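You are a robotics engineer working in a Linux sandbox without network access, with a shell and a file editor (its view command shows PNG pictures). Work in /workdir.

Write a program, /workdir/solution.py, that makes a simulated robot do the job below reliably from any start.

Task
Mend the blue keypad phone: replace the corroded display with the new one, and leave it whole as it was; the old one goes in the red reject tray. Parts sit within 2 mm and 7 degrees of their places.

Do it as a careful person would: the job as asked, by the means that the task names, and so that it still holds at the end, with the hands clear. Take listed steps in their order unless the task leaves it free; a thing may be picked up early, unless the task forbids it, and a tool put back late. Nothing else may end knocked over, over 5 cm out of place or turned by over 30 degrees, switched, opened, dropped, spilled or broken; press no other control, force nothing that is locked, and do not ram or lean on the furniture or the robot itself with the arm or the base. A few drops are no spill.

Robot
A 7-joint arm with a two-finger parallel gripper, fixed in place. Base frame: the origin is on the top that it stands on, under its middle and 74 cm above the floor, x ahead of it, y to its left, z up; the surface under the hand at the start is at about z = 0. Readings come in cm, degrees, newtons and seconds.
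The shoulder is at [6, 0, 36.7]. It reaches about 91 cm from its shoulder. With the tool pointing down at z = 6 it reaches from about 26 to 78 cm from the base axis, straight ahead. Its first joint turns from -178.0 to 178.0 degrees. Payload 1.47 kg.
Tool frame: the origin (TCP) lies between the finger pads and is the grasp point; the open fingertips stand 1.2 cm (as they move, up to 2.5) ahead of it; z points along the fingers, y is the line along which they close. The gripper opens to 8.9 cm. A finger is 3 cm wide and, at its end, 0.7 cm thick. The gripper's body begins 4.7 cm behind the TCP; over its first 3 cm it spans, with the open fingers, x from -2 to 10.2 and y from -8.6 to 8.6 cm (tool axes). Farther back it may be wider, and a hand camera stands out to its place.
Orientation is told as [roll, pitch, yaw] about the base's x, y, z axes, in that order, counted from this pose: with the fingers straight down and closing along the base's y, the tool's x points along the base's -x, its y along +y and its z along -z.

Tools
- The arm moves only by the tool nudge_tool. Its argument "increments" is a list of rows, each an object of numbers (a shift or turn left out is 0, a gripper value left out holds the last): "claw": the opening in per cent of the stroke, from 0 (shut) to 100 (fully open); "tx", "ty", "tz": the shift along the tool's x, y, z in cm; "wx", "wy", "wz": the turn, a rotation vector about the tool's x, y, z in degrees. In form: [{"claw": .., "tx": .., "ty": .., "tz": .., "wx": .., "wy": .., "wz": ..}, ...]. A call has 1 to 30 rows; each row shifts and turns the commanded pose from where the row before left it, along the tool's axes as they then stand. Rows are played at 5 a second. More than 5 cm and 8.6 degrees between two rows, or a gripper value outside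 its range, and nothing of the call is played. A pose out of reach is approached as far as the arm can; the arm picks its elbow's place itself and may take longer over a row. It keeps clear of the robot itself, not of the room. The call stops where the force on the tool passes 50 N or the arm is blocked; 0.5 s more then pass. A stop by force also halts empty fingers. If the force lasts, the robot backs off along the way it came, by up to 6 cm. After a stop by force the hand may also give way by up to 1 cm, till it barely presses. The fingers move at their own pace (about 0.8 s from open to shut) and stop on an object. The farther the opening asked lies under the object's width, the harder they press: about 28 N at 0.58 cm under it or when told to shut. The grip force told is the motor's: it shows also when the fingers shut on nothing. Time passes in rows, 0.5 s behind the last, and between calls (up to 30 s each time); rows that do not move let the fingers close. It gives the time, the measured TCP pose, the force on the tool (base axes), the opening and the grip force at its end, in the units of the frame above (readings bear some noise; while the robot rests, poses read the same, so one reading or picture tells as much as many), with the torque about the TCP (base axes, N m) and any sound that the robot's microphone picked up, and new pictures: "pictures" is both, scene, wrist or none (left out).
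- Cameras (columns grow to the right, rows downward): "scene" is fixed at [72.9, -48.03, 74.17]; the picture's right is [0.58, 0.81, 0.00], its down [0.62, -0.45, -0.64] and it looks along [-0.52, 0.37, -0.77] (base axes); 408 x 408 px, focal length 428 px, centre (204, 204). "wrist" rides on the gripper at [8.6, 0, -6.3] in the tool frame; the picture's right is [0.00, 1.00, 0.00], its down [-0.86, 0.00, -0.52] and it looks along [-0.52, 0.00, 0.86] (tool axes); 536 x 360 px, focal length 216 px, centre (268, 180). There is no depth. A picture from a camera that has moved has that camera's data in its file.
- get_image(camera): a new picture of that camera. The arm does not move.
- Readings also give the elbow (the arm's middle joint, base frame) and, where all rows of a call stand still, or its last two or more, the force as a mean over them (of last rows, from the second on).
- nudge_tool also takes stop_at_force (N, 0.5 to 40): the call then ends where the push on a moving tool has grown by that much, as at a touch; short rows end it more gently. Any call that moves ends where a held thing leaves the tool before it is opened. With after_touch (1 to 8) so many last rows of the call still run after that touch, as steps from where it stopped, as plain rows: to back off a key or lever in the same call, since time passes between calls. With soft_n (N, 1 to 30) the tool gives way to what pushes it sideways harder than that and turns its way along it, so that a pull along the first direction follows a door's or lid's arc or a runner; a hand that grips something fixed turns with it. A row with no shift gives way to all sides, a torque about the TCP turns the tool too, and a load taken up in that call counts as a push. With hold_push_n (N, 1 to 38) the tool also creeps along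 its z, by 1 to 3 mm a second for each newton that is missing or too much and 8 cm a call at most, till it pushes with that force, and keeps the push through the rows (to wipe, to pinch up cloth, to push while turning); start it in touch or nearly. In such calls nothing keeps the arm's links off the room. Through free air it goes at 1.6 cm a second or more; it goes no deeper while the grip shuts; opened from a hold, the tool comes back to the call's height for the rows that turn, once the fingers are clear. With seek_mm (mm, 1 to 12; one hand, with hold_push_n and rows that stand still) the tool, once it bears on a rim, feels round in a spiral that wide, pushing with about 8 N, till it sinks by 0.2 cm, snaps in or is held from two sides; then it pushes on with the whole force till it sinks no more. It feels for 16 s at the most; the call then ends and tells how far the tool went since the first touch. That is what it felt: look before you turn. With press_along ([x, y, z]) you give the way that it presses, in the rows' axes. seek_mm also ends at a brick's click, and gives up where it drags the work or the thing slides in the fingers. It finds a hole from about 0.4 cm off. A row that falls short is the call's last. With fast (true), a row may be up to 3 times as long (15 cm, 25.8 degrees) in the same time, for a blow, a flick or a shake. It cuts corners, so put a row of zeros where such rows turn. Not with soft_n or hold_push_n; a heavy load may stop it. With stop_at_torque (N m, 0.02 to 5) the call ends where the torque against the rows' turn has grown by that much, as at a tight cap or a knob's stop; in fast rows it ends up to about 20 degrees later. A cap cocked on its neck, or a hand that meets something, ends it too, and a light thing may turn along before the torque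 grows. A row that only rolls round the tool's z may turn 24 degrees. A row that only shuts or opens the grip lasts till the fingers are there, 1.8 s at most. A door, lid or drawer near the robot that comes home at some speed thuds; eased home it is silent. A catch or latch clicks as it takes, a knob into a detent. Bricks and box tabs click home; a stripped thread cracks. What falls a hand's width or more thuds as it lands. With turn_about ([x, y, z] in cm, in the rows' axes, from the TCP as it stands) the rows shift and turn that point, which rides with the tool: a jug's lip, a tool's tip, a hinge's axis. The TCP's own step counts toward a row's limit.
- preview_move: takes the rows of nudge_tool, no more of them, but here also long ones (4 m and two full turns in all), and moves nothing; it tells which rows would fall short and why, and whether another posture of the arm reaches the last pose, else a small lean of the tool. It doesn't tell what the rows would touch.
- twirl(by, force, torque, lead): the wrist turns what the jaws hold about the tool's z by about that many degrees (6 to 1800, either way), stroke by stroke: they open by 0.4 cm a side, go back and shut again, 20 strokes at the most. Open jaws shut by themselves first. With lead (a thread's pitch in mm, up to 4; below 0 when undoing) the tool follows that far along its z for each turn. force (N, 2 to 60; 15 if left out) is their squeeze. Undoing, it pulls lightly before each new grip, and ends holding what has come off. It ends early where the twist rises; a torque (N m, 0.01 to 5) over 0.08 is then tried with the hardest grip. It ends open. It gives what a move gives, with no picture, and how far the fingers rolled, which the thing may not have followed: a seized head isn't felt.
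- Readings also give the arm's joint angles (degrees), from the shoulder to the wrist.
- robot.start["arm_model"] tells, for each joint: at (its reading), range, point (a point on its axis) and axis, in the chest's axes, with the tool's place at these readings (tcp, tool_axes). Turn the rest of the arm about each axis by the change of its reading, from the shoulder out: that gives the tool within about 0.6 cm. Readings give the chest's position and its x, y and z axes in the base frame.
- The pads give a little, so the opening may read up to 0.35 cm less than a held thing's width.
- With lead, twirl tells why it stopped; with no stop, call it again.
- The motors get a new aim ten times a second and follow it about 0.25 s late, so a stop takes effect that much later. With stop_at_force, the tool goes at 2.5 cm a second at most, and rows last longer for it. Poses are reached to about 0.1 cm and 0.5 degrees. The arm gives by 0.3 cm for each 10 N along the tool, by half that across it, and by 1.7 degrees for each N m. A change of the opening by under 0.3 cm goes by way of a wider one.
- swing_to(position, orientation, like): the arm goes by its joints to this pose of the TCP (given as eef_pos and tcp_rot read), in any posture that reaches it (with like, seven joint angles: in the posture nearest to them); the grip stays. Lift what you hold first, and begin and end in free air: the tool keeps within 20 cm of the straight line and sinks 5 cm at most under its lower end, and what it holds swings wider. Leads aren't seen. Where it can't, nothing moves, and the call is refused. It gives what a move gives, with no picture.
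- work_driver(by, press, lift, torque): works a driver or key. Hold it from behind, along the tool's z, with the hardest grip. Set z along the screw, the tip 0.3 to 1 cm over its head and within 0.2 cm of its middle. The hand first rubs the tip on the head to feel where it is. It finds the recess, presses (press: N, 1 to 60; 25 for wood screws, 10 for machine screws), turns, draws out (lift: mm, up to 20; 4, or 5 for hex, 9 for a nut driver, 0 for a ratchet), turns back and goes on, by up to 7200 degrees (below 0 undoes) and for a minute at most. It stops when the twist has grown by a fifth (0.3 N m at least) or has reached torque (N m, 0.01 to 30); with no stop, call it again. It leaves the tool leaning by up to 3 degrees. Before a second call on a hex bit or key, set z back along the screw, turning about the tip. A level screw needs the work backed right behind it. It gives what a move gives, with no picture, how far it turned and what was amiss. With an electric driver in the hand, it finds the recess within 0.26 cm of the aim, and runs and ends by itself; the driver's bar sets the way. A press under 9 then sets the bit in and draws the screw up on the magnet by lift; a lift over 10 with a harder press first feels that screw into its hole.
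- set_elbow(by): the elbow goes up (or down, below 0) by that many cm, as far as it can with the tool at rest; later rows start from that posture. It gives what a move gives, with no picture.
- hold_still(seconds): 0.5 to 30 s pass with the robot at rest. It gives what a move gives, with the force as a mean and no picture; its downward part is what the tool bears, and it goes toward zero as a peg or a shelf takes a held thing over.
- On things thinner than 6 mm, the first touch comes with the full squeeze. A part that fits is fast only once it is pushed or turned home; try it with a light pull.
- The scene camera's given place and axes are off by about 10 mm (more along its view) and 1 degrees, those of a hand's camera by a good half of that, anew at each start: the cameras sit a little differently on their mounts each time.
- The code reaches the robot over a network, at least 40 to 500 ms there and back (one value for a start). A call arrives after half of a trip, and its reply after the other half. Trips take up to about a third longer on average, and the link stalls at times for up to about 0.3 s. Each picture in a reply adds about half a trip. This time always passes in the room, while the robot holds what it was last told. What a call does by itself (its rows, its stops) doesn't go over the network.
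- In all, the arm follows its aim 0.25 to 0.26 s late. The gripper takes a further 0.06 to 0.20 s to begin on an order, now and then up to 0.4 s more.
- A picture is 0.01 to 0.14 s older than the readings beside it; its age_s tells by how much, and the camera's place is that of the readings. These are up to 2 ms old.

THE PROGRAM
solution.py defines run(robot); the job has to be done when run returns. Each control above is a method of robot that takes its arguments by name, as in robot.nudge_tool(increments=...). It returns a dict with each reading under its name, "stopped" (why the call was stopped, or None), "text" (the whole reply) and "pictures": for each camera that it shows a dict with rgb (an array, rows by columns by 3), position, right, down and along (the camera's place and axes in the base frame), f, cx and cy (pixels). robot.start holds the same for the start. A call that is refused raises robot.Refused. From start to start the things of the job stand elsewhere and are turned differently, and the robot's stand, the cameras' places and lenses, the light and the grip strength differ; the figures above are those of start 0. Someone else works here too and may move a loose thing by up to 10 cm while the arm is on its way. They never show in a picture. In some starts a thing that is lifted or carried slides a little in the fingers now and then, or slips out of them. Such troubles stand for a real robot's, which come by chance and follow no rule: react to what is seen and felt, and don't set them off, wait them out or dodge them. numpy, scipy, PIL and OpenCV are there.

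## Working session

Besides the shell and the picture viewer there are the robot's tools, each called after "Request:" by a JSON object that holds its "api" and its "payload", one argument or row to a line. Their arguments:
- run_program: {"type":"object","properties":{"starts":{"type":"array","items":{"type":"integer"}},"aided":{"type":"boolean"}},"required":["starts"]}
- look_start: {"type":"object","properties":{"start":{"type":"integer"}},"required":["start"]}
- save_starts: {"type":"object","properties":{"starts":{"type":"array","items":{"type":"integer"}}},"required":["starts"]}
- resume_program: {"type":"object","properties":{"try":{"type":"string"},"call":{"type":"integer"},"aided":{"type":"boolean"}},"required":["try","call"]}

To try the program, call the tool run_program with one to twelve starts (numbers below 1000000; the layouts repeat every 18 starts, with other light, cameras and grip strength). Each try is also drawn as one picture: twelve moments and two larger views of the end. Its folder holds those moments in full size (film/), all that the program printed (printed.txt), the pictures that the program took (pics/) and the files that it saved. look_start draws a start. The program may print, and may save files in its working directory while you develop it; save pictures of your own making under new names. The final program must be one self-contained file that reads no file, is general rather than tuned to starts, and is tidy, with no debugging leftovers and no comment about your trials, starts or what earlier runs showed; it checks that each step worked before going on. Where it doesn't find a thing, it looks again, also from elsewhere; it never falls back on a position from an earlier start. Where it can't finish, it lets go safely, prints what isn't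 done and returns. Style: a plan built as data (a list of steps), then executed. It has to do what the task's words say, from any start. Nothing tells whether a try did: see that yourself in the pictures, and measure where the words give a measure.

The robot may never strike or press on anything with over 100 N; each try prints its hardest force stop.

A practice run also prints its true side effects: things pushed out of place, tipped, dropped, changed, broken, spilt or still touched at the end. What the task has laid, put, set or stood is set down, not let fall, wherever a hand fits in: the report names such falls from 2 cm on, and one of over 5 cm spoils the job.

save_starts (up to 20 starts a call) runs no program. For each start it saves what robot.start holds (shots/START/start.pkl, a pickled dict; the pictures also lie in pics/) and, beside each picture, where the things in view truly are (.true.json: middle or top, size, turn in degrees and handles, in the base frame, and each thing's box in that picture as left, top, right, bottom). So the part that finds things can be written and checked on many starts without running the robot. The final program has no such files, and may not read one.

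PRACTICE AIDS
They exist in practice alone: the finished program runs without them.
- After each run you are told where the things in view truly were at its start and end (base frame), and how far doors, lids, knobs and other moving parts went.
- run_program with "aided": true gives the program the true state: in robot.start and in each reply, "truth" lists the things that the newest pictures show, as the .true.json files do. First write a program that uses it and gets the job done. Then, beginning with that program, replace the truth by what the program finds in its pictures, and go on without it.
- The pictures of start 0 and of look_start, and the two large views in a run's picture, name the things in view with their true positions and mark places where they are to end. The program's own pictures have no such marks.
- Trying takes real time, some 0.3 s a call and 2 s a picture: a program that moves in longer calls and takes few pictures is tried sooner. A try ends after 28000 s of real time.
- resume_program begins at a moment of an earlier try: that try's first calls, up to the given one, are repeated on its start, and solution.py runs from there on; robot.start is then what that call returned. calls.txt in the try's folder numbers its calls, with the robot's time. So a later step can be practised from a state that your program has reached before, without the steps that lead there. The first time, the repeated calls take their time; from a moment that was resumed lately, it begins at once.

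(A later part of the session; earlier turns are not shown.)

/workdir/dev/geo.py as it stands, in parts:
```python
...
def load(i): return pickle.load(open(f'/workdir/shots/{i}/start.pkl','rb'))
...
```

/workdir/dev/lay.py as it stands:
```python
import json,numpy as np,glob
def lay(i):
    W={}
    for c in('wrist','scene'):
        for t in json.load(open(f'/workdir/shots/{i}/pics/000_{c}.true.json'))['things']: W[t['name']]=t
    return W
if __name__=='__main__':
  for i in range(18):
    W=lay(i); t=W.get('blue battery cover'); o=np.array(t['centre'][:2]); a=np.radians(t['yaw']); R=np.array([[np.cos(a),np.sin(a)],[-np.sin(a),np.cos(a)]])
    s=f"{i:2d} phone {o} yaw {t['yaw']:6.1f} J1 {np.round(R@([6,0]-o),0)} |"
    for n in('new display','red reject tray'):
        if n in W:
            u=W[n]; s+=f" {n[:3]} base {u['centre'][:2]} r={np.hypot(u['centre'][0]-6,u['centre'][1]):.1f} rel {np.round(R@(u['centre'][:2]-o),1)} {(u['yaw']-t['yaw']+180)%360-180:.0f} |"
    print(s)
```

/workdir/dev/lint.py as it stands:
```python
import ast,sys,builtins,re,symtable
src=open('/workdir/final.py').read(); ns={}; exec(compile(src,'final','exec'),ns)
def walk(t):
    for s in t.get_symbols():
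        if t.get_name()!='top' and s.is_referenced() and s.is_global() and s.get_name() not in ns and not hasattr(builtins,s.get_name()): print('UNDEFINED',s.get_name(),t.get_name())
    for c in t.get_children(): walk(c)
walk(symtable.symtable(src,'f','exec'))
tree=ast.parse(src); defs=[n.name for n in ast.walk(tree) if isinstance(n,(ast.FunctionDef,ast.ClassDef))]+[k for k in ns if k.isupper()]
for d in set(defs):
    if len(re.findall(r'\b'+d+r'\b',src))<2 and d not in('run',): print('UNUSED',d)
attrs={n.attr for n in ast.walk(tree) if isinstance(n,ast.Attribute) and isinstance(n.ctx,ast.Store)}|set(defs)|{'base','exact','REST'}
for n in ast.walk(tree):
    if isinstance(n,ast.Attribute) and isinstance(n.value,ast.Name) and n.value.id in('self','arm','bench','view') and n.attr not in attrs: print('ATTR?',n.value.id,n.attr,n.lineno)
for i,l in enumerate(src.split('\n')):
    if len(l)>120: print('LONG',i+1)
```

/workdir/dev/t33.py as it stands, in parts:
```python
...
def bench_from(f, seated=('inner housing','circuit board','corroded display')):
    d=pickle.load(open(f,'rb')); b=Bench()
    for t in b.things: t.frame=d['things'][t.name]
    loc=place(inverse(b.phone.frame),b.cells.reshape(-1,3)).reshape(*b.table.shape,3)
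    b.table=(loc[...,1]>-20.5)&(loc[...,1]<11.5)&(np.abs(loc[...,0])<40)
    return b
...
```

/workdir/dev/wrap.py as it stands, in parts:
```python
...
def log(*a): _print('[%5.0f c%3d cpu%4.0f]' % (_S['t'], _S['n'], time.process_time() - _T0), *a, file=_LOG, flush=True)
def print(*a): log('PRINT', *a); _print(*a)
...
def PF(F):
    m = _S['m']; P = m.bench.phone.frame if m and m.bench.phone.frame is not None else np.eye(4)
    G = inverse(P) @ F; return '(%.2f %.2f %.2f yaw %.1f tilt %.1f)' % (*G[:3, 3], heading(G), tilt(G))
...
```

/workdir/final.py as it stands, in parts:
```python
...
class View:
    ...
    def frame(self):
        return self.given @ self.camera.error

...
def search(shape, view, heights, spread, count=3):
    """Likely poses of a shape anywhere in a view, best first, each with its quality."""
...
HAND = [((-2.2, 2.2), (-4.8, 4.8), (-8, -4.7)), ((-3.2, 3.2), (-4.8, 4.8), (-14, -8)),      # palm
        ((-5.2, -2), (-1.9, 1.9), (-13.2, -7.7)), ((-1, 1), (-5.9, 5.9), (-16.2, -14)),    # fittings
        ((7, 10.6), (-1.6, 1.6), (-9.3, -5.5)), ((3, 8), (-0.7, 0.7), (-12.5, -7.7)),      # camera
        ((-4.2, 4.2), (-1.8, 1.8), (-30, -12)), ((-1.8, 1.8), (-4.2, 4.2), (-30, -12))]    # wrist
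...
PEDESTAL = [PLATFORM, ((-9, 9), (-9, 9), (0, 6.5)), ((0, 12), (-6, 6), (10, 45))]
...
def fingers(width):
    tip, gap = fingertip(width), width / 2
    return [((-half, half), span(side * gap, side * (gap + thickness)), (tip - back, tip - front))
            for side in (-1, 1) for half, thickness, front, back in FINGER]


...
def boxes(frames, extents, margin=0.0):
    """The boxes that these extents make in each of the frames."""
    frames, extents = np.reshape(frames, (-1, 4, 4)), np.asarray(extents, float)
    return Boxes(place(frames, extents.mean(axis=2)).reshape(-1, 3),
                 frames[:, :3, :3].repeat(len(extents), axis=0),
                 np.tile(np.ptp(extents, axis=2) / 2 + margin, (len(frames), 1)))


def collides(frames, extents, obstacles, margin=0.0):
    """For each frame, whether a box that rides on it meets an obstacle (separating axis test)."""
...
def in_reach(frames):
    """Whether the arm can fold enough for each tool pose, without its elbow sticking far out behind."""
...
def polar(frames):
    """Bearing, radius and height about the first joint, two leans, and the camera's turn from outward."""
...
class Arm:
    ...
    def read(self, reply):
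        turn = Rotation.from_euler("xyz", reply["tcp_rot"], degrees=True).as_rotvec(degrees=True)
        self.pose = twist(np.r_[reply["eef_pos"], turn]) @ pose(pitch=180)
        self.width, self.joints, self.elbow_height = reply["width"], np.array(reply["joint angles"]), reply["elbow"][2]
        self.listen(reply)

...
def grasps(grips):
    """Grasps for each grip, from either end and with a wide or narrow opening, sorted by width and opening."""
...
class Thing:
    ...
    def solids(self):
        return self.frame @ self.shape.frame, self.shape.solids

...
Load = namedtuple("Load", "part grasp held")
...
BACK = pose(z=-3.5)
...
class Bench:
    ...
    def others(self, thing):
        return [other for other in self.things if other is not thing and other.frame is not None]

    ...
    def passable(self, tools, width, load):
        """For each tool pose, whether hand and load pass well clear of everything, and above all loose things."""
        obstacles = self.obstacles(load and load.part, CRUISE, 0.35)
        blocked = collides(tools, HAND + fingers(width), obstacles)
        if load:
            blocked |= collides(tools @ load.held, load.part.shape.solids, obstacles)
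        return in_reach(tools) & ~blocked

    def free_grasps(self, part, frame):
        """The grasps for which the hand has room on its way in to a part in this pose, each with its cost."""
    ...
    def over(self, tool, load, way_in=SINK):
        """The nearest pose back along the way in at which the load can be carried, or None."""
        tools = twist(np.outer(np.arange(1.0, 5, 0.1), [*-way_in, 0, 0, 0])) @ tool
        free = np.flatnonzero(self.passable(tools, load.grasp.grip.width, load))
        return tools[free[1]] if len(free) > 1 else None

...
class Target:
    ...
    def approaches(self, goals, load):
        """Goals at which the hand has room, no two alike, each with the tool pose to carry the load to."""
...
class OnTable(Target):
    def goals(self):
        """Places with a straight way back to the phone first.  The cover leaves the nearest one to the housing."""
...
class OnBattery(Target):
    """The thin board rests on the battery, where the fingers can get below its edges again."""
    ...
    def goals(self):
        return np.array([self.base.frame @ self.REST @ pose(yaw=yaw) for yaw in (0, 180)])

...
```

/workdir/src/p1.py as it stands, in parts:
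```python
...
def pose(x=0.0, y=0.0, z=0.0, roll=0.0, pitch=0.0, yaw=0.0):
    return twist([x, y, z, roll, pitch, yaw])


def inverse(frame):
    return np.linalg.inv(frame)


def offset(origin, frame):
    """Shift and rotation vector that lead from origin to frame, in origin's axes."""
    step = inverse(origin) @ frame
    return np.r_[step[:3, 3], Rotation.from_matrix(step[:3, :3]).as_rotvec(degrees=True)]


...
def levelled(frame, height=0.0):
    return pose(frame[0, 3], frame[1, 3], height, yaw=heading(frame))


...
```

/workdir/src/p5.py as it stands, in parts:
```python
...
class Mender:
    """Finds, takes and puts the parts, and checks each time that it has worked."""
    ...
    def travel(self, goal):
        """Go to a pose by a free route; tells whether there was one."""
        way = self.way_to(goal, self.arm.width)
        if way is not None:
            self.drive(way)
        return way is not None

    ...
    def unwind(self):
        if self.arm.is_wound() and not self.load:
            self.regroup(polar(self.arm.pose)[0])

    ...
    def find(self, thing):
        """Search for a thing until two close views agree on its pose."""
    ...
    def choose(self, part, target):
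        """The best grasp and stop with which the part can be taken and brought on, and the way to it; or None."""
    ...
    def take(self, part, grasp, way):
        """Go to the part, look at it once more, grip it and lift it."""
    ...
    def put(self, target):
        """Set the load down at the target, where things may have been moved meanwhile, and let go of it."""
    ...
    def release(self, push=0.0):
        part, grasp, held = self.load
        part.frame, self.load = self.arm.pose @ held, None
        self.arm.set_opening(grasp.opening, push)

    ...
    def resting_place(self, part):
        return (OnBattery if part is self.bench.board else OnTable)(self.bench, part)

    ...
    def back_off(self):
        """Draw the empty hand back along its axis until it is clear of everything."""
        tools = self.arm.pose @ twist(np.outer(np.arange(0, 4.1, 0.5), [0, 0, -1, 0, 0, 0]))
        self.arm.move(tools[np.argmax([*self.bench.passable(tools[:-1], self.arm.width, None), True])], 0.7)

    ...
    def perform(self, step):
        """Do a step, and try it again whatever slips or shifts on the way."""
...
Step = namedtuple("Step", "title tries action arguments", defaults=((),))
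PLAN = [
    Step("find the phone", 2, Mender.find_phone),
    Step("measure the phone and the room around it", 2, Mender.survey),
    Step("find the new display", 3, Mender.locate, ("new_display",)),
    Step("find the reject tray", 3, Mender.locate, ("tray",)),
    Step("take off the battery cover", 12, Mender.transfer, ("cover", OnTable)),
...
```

View /workdir/runs/056_start150/film.png

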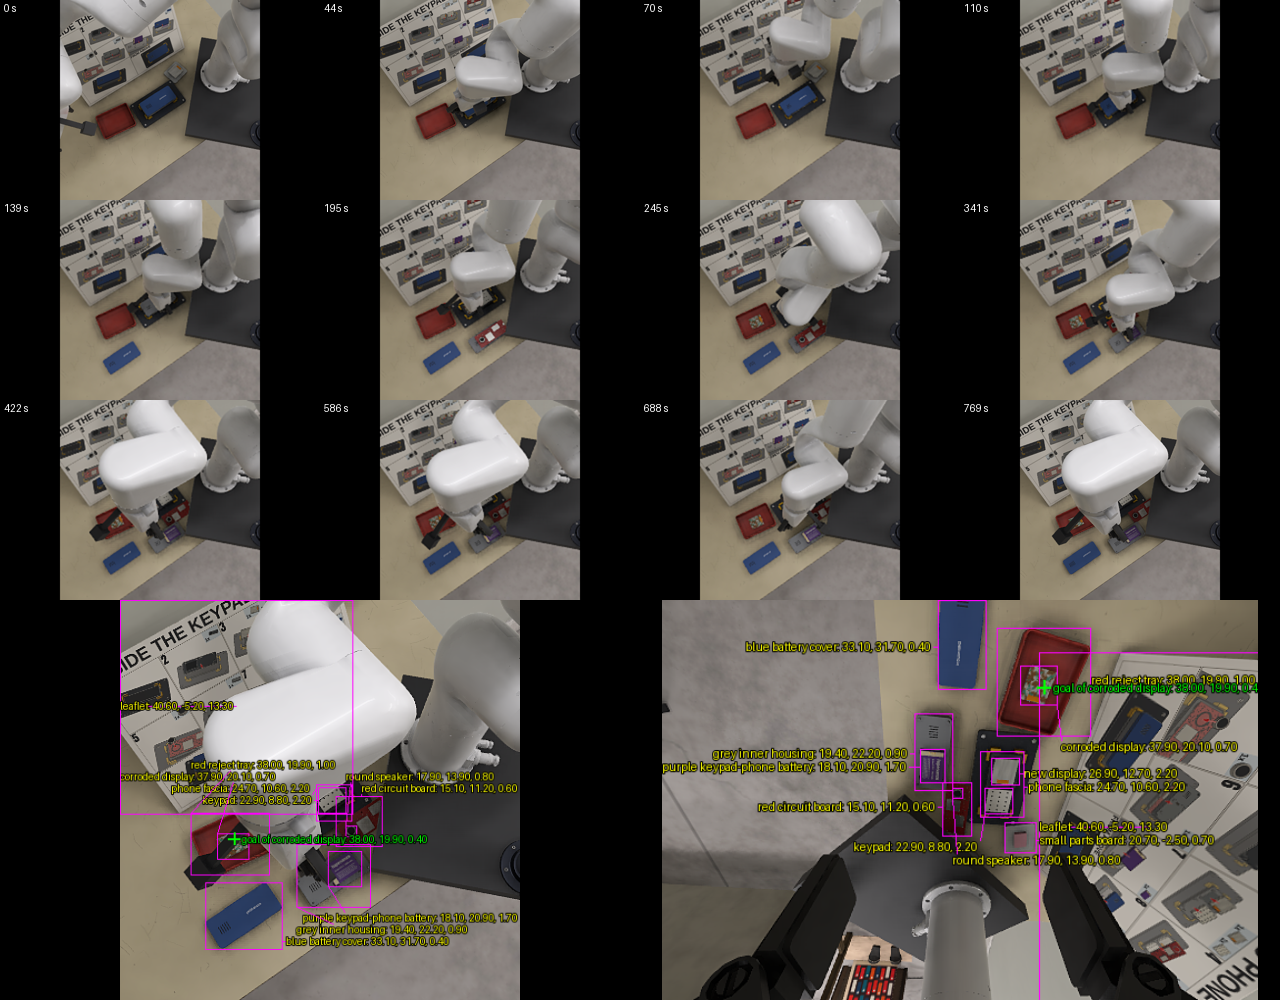

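View /workdir/runs/056_start150/pics/495_wrist.png

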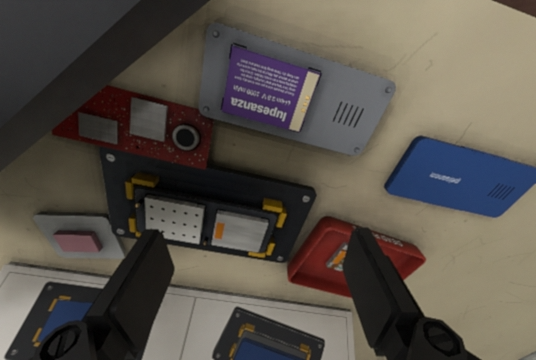

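```bash
cd /workdir; cat dev/t33.py; cat dev/t32.py; cat dev/wrap.py; cat dev/drop.py; cat dev/build.sh
```

```text
from vt import *
def bench_from(f, seated=('inner housing','circuit board','corroded display')):
    d=pickle.load(open(f,'rb')); b=Bench()
    for t in b.things: t.frame=d['things'][t.name]
    loc=place(inverse(b.phone.frame),b.cells.reshape(-1,3)).reshape(*b.table.shape,3)
    b.table=(loc[...,1]>-20.5)&(loc[...,1]<11.5)&(np.abs(loc[...,0])<40)
    return b
if __name__=='__main__':
  for r,n in (('048_start0',78),('048_start11',143),('048_start16',103),('047_start124',81)):
    fs=sorted(glob.glob(f'/workdir/runs/{r}/*.pkl')); f=[x for x in fs if int(x[-7:-4])>=n][0]
    b=bench_from(f); part=b.cover; P=inverse(b.phone.frame)
    print(r,offset(b.phone.frame,part.frame))
    t=time.time(); S=b.slides(part); print('  slides',[(round(heading(P@f)),round(np.linalg.norm(s[-1][:3,3]),1)) for f,s in S],time.time()-t)
    t=time.time(); S=list(itertools.islice(b.shoves(part),12)); print('  shoves',len(S),time.time()-t)
    for s in S[:4]: print('     ',(P@s[0])[:3,3],(P@s[-1])[:3,3],polar(s[0])[5].round())
import re,glob
n=0;runs=0;withslip=0
for r in sorted(glob.glob('/workdir/runs/0[34]*_start*/log.txt')):
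    slip=False; runs+=1; k=0; last=''
    for l in open(r):
        if 'choose' in l: last=l
        if 'slipped out' in l or 'no longer between' in l or 'cannot be made out' in l: slip=True
        m=re.search(r'noted (.*)',l)
        if slip and m and 'tray' not in l:
            print(r.split('/')[3], m.group(1)); slip=False; k+=1
    withslip+=k>0
print(runs,withslip)


# ======== DEV HARNESS
import pickle, time, traceback, functools
np.set_printoptions(precision=2, suppress=True, linewidth=200)
_LOG = open('log.txt', 'w'); _T0 = time.process_time(); _S = dict(t=0, n=0, W={}, m=None, depth=0)
_print = print
def log(*a): _print('[%5.0f c%3d cpu%4.0f]' % (_S['t'], _S['n'], time.process_time() - _T0), *a, file=_LOG, flush=True)
def print(*a): log('PRINT', *a); _print(*a)
NAMES = {id(COVER): 'blue battery cover', id(HOUSING): 'grey inner housing', id(BOARD): 'red circuit board', id(OLD_DISPLAY): 'corroded display',
         id(NEW_DISPLAY): 'new display', id(TRAY): 'red reject tray', id(LEAFLET): 'leaflet', id(PHONE): 'phone fascia'}
def PF(F):
    m = _S['m']; P = m.bench.phone.frame if m and m.bench.phone.frame is not None else np.eye(4)
    G = inverse(P) @ F; return '(%.2f %.2f %.2f yaw %.1f tilt %.1f)' % (*G[:3, 3], heading(G), tilt(G))
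def TR(shape):
    t = _S['W'].get(NAMES.get(id(shape)))
    return '' if not t else 'TRUE ' + PF(pose(*t['centre'][:2], t['foot_top_z'][0], yaw=t['yaw']))[:-9] + 'tilt %s)' % t['tilt']
class Spy:
    def __init__(s, r): s.r = r; s.start = r.start; s.Refused = r.Refused
    def __getattr__(s, name):
        def call(**k):
            if name == 'nudge_tool' and 'inject' in globals(): 
                o = inject(s, k)
                if o: return o
            j0, e0 = (_S['m'].arm.joints, _S['m'].arm.elbow_height) if _S['m'] else (0, 0)
            try: o = getattr(s.r, name)(**k)
            except s.r.Refused as e: log('      REFUSED', name, e); raise
            _S['n'] += name != 'preview_move'; _S['t'] = o.get('t', _S['t'])
            for t in o.get('truth') or []: _S['W'][t['name']] = t
            extra = [x for x in o['text'].split('\n') if x.startswith(('heard', 'the '))]
            if name == 'preview_move':
                if 'would fall short' in o: log('      preview', len(k['increments']), o['would fall short'][:110])
            elif name == 'nudge_tool':
                if extra or (o['stopped'] and 'changed by' not in o['stopped']): log('      EVENT', o['stopped'], extra)
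            elif name == 'set_elbow': log('      ELBOW', j0.round(), e0, '->', np.array(o['joint angles']).round(), o['elbow'], extra or '', offset(_S['m'].arm.pose, pose(*o['eef_pos']))[:3])
            elif name == 'swing_to': log('      swing', np.array(k['like']).round(), np.array(o['joint angles']).round(), extra or '')
            elif name == 'get_image':
                m = _S['m']; log('      picture', k['camera'], extra or '')
                pickle.dump(dict(pic=o['pictures'][k['camera']], truth=o.get('truth'), pose=m.arm.pose, width=m.arm.width, error=m.arm.wrist.error, table=m.arm.wrist.table,
                                 things={t.name: t.frame for t in m.bench.things}, load=m.load and (m.load.part.name, m.load.held)), open('%03d.pkl' % _S['n'], 'wb'))
            return o
        return call
def _wrap(owner, name, after=None, before=None):
    f = getattr(owner, name) if owner else globals()[name]
    @functools.wraps(f)
    def g(*a, **k):
        if before: before(*a, **k)
        _S['depth'] += name in ('search', 'calibrate')
        try: r = f(*a, **k)
        finally: _S['depth'] -= name in ('search', 'calibrate')
        if after: after(r, *a, **k)
        return r
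    setattr(owner, name, g) if owner else globals().__setitem__(name, g)
_wrap(None, 'track', lambda r, sh, st, v, sp: _S['depth'] or log('    track', NAMES.get(id(sh)), len(v), 'q %.2f' % r[1], PF(r[0]), 'from', PF(st), TR(sh)))
_wrap(None, 'search', lambda r, sh, *a: log('    search', NAMES.get(id(sh)), ' '.join('%.2f %s' % (q, PF(F)) for F, q in r), TR(sh)))
_wrap(None, 'calibrate', lambda r, v, p: log('    calibrate', len(v), offset(np.eye(4), v[0].camera.error), 'phone', r[:3, 3], heading(r), 'q', [round(quality(PHONE, r, [x]), 2) for x in v],
      'dir', [round(quality(COVER, r @ pose(z=3.3, yaw=y), v[1:]), 3) for y in (0, 180)], v[0].camera.table))
_wrap(Mender, 'choose', lambda r, m, part, t: log('  choose', part.name, type(t).__name__, r and (tuple(r[0].grip), r[0].opening, 'psi %.0f' % polar(part.frame @ r[0].frame)[5], type(r[2]).__name__)))
_wrap(Mender, 'carry', lambda r, m, t: log('  carried to', PF(r), 'at', PF(m.arm.pose @ m.load.held)))
_wrap(Mender, 'look_at', lambda r, m, p, h, a=None: log('  look_at', PF(pose(*p)), h, r and (PF(m.arm.pose), 'psi %.0f' % polar(m.arm.pose)[5])))
_wrap(Mender, 'close_up', lambda r, m, p, e: log('  close_up', offset(e, r), 'vs seen', p.seat.seen is not None and offset(p.seat.seen, r), 'in tool', offset(m.arm.pose @ DOWN, r), 'w', m.arm.width))
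_wrap(Mender, 'press_home', lambda r, m, p, w: log('  pressed', r))
_wrap(Mender, 'note', lambda r, m, t, f, v: log('    noted', t.name, PF(t.frame), TR(t.shape)))
_wrap(Mender, 'drive', lambda r, m, w: log('      joints', m.arm.joints.round()))
_wrap(InPhone, 'miss', lambda r, t, f: log('    miss', np.array(r), offset(t.part.seat.seen, f)))
_wrap(Arm, 'line_up', lambda r, a, g, h: log('    lined', offset(g, a.pose @ h)))
_wrap(Arm, 'sink', lambda r, a, d, f=2.5: d > .31 and log('    sink', r, 'F', f, 'z %.2f' % a.pose[2, 3]))
_wrap(Arm, 'feel', lambda r, a, g, d, b, f=2.5: log('    feel', r, 'F', f, 'miss', (inverse(_S['m'].bench.phone.frame)[:3, :3] @ (a.pose[:3, 3] - g[:3, 3])), _S['m'].load and PF(a.pose @ _S['m'].load.held)))
_wrap(Mender, '__init__', None, lambda m, r: _S.__setitem__('m0', m))
_init = Mender.__init__
def _i(m, r): _init(m, r); _S['m'] = m
Mender.__init__ = _i
_run = run
def run(robot):
    try: _run(Spy(robot))
    except Exception: log(traceback.format_exc()); _print(traceback.format_exc()[-1500:])
    log('END')
_wrap(Arm, 'reach_in', lambda r, a, g: log('    reach_in', r, offset(g, a.pose)))
_wrap(Arm, 'set_opening', lambda r, a, w, p=0: abs(a.width - w) > .2 and log('    opening', w, a.width))
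_wrap(Mender, 'shove', lambda r, m, p: log('  shove ended at', PF(m.arm.pose)), lambda m, p: log('  shove', PF(p.frame), [(PF(f), np.linalg.norm(s[-1][:3, 3])) for f, s in m.bench.slides(p)[:3]]))
# practice only: let parts go over awkward places, then see whether the recovery copes
import os
def _drop(m, name, dest, spots):
    part = getattr(m.bench, name)
    for spot in spots:
        class Here(Target):
            def goals(s): return (m.bench.phone.frame @ pose(spot[0], spot[1], spot[2], yaw=spot[3]))[None]
        def grab():
            if not (part.sure or part.seated): m.find(part)
            m.unwind()
            grasp, way, stop = m.choose(part, Here(m.bench, part)) or (None,) * 3
            if grasp is None: return log('NO GRASP FOR DROP')
            m.take(part, grasp, way)
            goal = m.bench.phone.frame @ pose(spot[0], spot[1], spot[2], yaw=spot[3])
            over = m.bench.over(goal @ inverse(m.load.held), m.load)
            if over is None or not m.travel(over): return m.put(m.resting_place(part))
            m.release(); part.frame, part.sure = levelled(part.frame), False; m.back_off()
            print('DROPPED', name, spot)
        try:
            m.perform(Step('x', 4, lambda m: grab()))
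            m.perform(Step("y", 10, Mender.transfer, (name, dest)))
            print('RECOVERED')
        except Trouble as t:
            print('FAILED', t); raise
def _spots(n, z, seed):
    g = np.random.default_rng(seed)
    return [(round(g.uniform(-9, 9), 1), round(-g.uniform(2.2, 5), 1), z, round(g.uniform(-12, 12))) for _ in range(n)]
def _mk(name, dest, n, z):
    return Step('drops ' + name, 1, lambda m: _drop(m, name, dest, _spots(n, z, int(abs(m.first_pose[0, 3]) * 100) + len(name))))
PLAN[4:] = [PLAN[4], _mk("housing", OnTable, 3, 3.0), _mk("board", OnBattery, 5, 2.6)]
#!/bin/bash
cd /workdir; cat src/p[1-5].py > final.py
if [ "$1" = final ]; then cp final.py solution.py; else cat final.py dev/wrap.py "$@" > solution.py; fi
python -c "import ast;ast.parse(open('solution.py').read())" && wc -l final.py
python dev/lint.py
```

```bash
cd /workdir/dev; cat vt.py | head -60; cat > t41.py <<'E'
from t33 import *
b=bench_from('/workdir/runs/056_start150/200.pkl'); P=inverse(b.phone.frame)
d=pickle.load(open('/workdir/runs/056_start150/200.pkl','rb'))
part=b.board
print(offset(b.phone.frame,part.frame), 'base in phone', P[:3,3])
for k,t in d['things'].items(): print(k, None if t is None else offset(b.phone.frame,t))
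for c,g in b.free_grasps(part,part.frame):
    tool=part.frame@g.frame; load=Load(part,g,g.held)
    clear=b.over(tool,load,tool[:3,2])
    stop=OnBattery(b,part)
    print(round(c,1),tuple(g.grip),g.opening,polar(tool).round(),clear is not None,b.passable((tool@BACK)[None],g.opening,None), len(list(stop.approaches(stop.goals(),load))))
print('all:')
for (w,o),group in part.grasps.items():
    for g in group:
        if g.grip.feel:
            tool=part.frame@g.frame
            print(tuple(g.grip),o,polar(tool).round(),in_reach(tool[None]),[ (t.name) for t in b.others(part) if collides(tool[None],HAND+fingers(o),boxes(*t.solids(),t.margin))[0]], collides(tool[None],HAND+fingers(o),boxes(np.eye(4),PEDESTAL,.3)))
E
python t41.py
```

```text
import sys,glob,pickle,time; sys.path.insert(0,'/workdir/dev')
for f in ("p1","p2","p3","p4","p5"): exec(open(f'/workdir/src/{f}.py').read())
np.set_printoptions(precision=2,suppress=True,linewidth=200)
def toolpose(l):
    T=np.eye(4); T[:3,:3]=Rotation.from_euler('xyz',l['tcp_rot'],degrees=True).as_matrix()@np.diag([-1.,1,-1]); T[:3,3]=l['eef_pos']; return T
def mkview(d,cam):
    v=View(d['pic'],cam); v.tool=toolpose(d['last']); v.truth={t['name']:t for t in d.get('truth') or []}
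    for b in fingers(d['last']['width']): v.hide(place(v.tool,corners(b)),2)
    return v
def lv(f,cam):
    v=mkview(pickle.load(open(f,'rb')),cam); v.name=f; return v
def draw(v,items,k=3,crop=None,mask=True):
    im=cv2.resize(np.clip(v.rgb,0,255).astype(np.uint8)[...,::-1],None,fx=k,fy=k,interpolation=cv2.INTER_CUBIC)
    if mask:
        c,_=cv2.findContours(cv2.resize((v.open==0).astype(np.uint8),None,fx=k,fy=k),cv2.RETR_LIST,cv2.CHAIN_APPROX_SIMPLE); cv2.drawContours(im,c,-1,(255,0,255),1)
    for sh,T in items:
        i,px,n=visible_edges(sh,T,v)
        for p,nn in zip(px,n):
            t=nn[::-1]*[1,-1]*1.2
            cv2.line(im,tuple(np.round(((p-t)*k-.5)*16).astype(int)),tuple(np.round(((p+t)*k-.5)*16).astype(int)),(0,255,0),1,cv2.LINE_AA,4)
    if crop: im=im[crop[1]*k:crop[3]*k,crop[0]*k:crop[2]*k]
    return np.ascontiguousarray(im)
def grid(ims,cols,out='/workdir/a.png'):
    h=max(i.shape[0] for i in ims);w=max(i.shape[1] for i in ims)
    M=np.zeros((h*((len(ims)+cols-1)//cols),w*cols,3),np.uint8)
    for k,i in enumerate(ims): M[h*(k//cols):h*(k//cols)+i.shape[0],w*(k%cols):w*(k%cols)+i.shape[1]]=i
    cv2.imwrite(out,M)
def old_calibrate(views,T,cam,free_phone=True):
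    for v in views: v.own=track(PHONE,T,[v],(.6,.6,.5,1,1,2))[0]
    M=[measure_edges(PHONE,v.own,v,1.5) for v in views]
    for it in range(3):
        def err(x):
            E=cam.error@twist(x[:6]); P=T@pose(x[6],x[7],yaw=x[8]) if free_phone else T
            return np.concatenate([edge_errors(PHONE,P,v,m,v.given@E) for v,m in zip(views,M)])
        r=least_squares(err,np.zeros(9),loss='soft_l1',f_scale=.4); x=r.x
        cam.error=cam.error@twist(x[:6]); T=T@pose(x[6],x[7],yaw=x[8]) if free_phone else T
        M=[measure_edges(PHONE,T,v,1.5) for v in views]
    return T,np.median(np.abs(r.fun))

from lay import lay
def startviews(i):
    s=pickle.load(open(f'/workdir/shots/{i}/start.pkl','rb'))
    sc=View(s['pictures']['scene'],Camera()); wr=mkview(dict(pic=s['pictures']['wrist'],last=s),Camera())
    return s,sc,wr
def tpose(t,z=None):
    return pose(t['centre'][0],t['centre'][1],t['foot_top_z'][0] if z is None else z,yaw=t['yaw'])
def err(T,F,sym=360):
    o=offset(T,F); h=(heading(F)-heading(T)+sym/2)%sym-sym/2
    return np.r_[place(inverse(T),F[None,:3,3])[0],h,tilt(F)]
def rv(f,hide_load=False):
    d=pickle.load(open(f,'rb')); cam=Camera(); cam.error=d['error']; cam.table=d['table']; v=View(d['pic'],cam); v.d=d; v.tool=d['pose']; v.name=f
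    v.truth={t['name']:t for t in d.get('truth') or []}
    for b in fingers(d['width']): v.hide(place(v.tool,corners(b)),4)
    return v
[-1.95 -5.79  0.58 15.39 -0.35 -0.22] base in phone [24.98 -9.96  0.  ]
phone [0. 0. 0. 0. 0. 0.]
battery cover [-20.82  -8.97   0.     0.     0.     0.15]
inner housing [ -4.41 -11.86   0.     0.     0.     0.2 ]
circuit board [-1.95 -5.79  0.58 15.39 -0.35 -0.22]
corroded display [-15.95   2.61   0.4    0.     0.    -8.02]
new display [-3.01  0.03  2.    0.    0.    0.07]
display stand [12.22  6.47  0.    0.    0.   11.98]
reject tray [-16.2    2.94   0.     0.     0.   172.04]
leaflet [-0.03 12.66  0.    0.    0.    0.2 ]
all:
(4.5, 0.05, 0.0, 0.0, False, -20, 0, True, 5.0) 5.5 [ 47.  23.   3. -15.  21. 178.] [False] ['phone', 'inner housing'] [False]
(4.5, 0.05, 0.0, 0.0, False, -20, 0, True, 5.0) 5.5 [ 47.  23.   3. -16. -19.  -2.] [ True] ['phone', 'inner housing'] [ True]
(4.5, 0.05, 0.0, 0.0, False, 20, 0, True, 5.0) 5.5 [ 47.  23.   3. -16. -19. 178.] [False] ['phone', 'inner housing'] [ True]
(4.5, 0.05, 0.0, 0.0, False, 20, 0, True, 5.0) 5.5 [ 47.  23.   3. -15.  21.  -2.] [ True] ['phone', 'inner housing'] [False]
(4.5, 0.05, 0.0, 0.0, False, -20, 0, True, 6.0) 5.0 [ 47.  23.   3. -15.  21. 178.] [False] ['phone', 'inner housing'] [False]
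(4.5, 0.05, 0.0, 0.0, False, -20, 0, True, 6.0) 5.0 [ 47.  23.   3. -16. -19.  -2.] [ True] ['phone', 'inner housing'] [ True]
(4.5, 0.05, 0.0, 0.0, False, 20, 0, True, 6.0) 5.0 [ 47.  23.   3. -16. -19. 178.] [False] ['phone', 'inner housing'] [ True]
(4.5, 0.05, 0.0, 0.0, False, 20, 0, True, 6.0) 5.0 [ 47.  23.   3. -15.  21.  -2.] [ True] ['phone', 'inner housing'] [False]
(2.6, 0.12, -1.0, -0.6, False, 0, 0, True, 2.5) 3.6 [ 48.  24.   3. -15.   1. 177.] [False] ['inner housing'] [ True]
(2.6, 0.12, -1.0, -0.6, False, 0, 0, True, 2.5) 3.6 [ 48.  24.   3. -15.   1.  -3.] [ True] ['inner housing'] [False]
(2.6, 0.12, -1.0, -0.6, False, 0, 0, True, 3.5) 3.1 [ 48.  24.   3. -15.   1. 177.] [False] ['inner housing'] [ True]
(2.6, 0.12, -1.0, -0.6, False, 0, 0, True, 3.5) 3.1 [ 48.  24.   3. -15.   1.  -3.] [ True] ['inner housing'] [False]
```

```bash
cd /workdir/dev; cat > t42.py <<'E'
import re,glob
runs=0;withslip=0
for r in sorted(glob.glob('/workdir/runs/0[2345]*_start*/log.txt')):
    txt=open(r).read()
    if 'DROPPED' in txt: continue
    ok='Done: move the hand clear' in txt
    slip=False; runs+=1; k=0; last=''
    for l in txt.splitlines():
        if 'choose' in l: last=l
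        if 'slipped out' in l or 'no longer between' in l or 'cannot be made out' in l: slip=True
        m=re.search(r'noted (.*)',l)
        if slip and m and 'tray' not in l:
            print(r.split('/')[3], 'ok  ' if ok else 'FAIL', m.group(1).split('TRUE')[0], txt.count('no way to take')); slip=False; k+=1
    withslip+=k>0
print(runs,withslip)
E
python t42.py | sort -k3,4 -s
```

```text
141 21
035_start11 ok   battery cover (12.59 -7.73 0.00 yaw 7.2 tilt 0.0)  0
040_start27 ok   battery cover (-18.20 5.86 0.00 yaw 0.6 tilt 0.0)  0
041_start43 ok   battery cover (0.07 -0.01 3.30 yaw 0.1 tilt 0.0)  0
046_start126 ok   battery cover (10.22 -6.07 0.43 yaw 6.9 tilt 7.7)  0
052_start107 ok   battery cover (-12.64 4.21 0.43 yaw 12.3 tilt 4.8)  0
054_start135 ok   battery cover (-17.73 5.53 0.00 yaw -1.7 tilt 0.0)  0
055_start147 ok   battery cover (-9.61 -3.96 2.66 yaw -6.0 tilt 11.3)  0
040_start33 ok   circuit board (2.17 -12.05 2.00 yaw 0.4 tilt 0.0)  0
047_start45 ok   circuit board (0.20 -12.14 2.00 yaw -1.0 tilt 0.0)  0
035_start0 ok   corroded display (-9.29 -2.54 0.66 yaw -19.3 tilt 20.2)  0
047_start109 ok   corroded display (-16.75 1.26 0.00 yaw -8.6 tilt 0.0)  0
052_start111 ok   corroded display (-2.97 0.01 2.00 yaw -0.0 tilt 0.0)  0
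035_start0 ok   inner housing (0.12 -12.05 0.00 yaw -0.6 tilt 0.0)  0
041_start52 ok   inner housing (0.31 -10.41 0.00 yaw -3.5 tilt 0.0)  0
033_start2 ok   new display (10.80 8.35 -0.03 yaw 21.9 tilt 7.9)  0
033_start2 ok   new display (10.65 8.78 0.08 yaw 20.1 tilt 6.4)  0
035_start11 ok   new display (-1.67 -0.50 2.26 yaw 1.5 tilt 6.8)  0
035_start2 ok   new display (-5.08 -0.89 2.00 yaw -5.6 tilt 0.0)  0
046_start124 ok   new display (-1.27 -0.07 2.50 yaw -0.8 tilt 8.2)  0
046_start124 ok   new display (-2.90 -0.10 2.00 yaw -0.0 tilt 0.0)  0
054_start133 ok   new display (-3.91 0.32 2.00 yaw 1.7 tilt 0.0)  0
054_start135 ok   new display (-8.09 -6.91 0.33 yaw -14.3 tilt 13.3)  0
047_start124 FAIL battery cover (9.02 -3.26 1.63 yaw 8.5 tilt 34.6)  11
056_start150 FAIL circuit board (-1.95 -5.79 0.58 yaw -0.3 tilt 15.4)  11
039_start9 FAIL inner housing (-0.78 -8.94 0.00 yaw 6.2 tilt 0.0)  0
055_start143 FAIL inner housing (-2.27 -9.77 0.00 yaw 2.7 tilt 0.0)  0
039_start9 FAIL new display (15.09 24.56 0.00 yaw -1.0 tilt 0.0)  0
055_start143 FAIL new display (-13.51 -1.32 0.00 yaw -0.1 tilt 0.0)  0
055_start143 FAIL new display (-13.48 -1.43 0.00 yaw 0.0 tilt 0.0)  0
055_start143 FAIL new display (-13.42 -1.56 0.00 yaw 0.5 tilt 0.0)  0
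055_start143 FAIL new display (-13.61 -1.61 0.00 yaw 0.2 tilt 0.0)  0
055_start143 FAIL new display (-13.26 -1.48 0.00 yaw 0.5 tilt 0.0)  0
055_start143 FAIL new display (-13.62 -1.64 0.00 yaw -0.3 tilt 0.0)  0
055_start143 FAIL new display (-13.41 -1.43 0.00 yaw 0.3 tilt 0.0)  0
055_start143 FAIL new display (-13.71 -1.46 0.00 yaw 0.2 tilt 0.0)  0
055_start143 FAIL new display (-13.43 -1.46 0.00 yaw 0.5 tilt 0.0)  0
055_start143 FAIL new display (-13.54 -1.50 0.00 yaw 0.6 tilt 0.0)  0
055_start143 FAIL new display (-13.48 -1.37 0.00 yaw 0.7 tilt 0.0)  0
055_start143 FAIL new display (-13.70 -1.32 0.00 yaw -0.3 tilt 0.0)  0
055_start143 FAIL new display (-13.52 -1.42 0.00 yaw 0.7 tilt 0.0)  0
055_start143 FAIL new display (-13.15 -1.63 0.00 yaw -5.9 tilt 0.0)  0
055_start143 FAIL new display (-13.41 -1.64 0.00 yaw 0.5 tilt 0.0)  0
```

```bash
cd /workdir/dev; cp -r ../src src_v8; cat > drop2.py <<'E'
# practice only: let the board go between housing and phone, then see whether the recovery copes
def _drop(m, name, dest, shares):
    part = getattr(m.bench, name)
    for share in shares:
        a = offset(m.bench.phone.frame, part.frame)
        if abs(a[5]) > 90: a[5] -= 180 * np.sign(a[5]); flip = 180
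        else: flip = 0
        spot = m.bench.phone.frame @ pose(a[0] * (1 - share), a[1] * (1 - share), 2.6, yaw=a[5] * (1 - share) + flip)
        class Here(Target):
            def goals(s): return spot[None]
        def grab():
            if not (part.sure or part.seated): m.find(part)
            m.unwind()
            grasp, way, stop = m.choose(part, Here(m.bench, part)) or (None,) * 3
            if grasp is None: return log('NO GRASP FOR DROP')
            m.take(part, grasp, way)
            over = m.bench.over(spot @ inverse(m.load.held), m.load)
            if over is None or not m.travel(over): return m.put(m.resting_place(part))
            m.release(); part.frame, part.sure = levelled(part.frame), False; m.back_off()
            print('DROPPED', name, round(share, 2), PF(spot))
        try:
            m.perform(Step('x', 4, lambda m: grab()))
            m.perform(Step("y", 6, Mender.transfer, (name, dest)))
            print('RECOVERED')
        except Trouble as t:
            print('FAILED', t); raise
def _mk(name, dest, n):
    return Step('drops ' + name, 1, lambda m: _drop(m, name, dest, np.random.default_rng(int(abs(m.first_pose[0, 3]) * 100) + len(name)).uniform(0.15, 0.65, n)))
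PLAN[7:] = [_mk("board", OnBattery, 4)]
E
./build.sh dev/drop2.py
```

```text
1655 final.py
```

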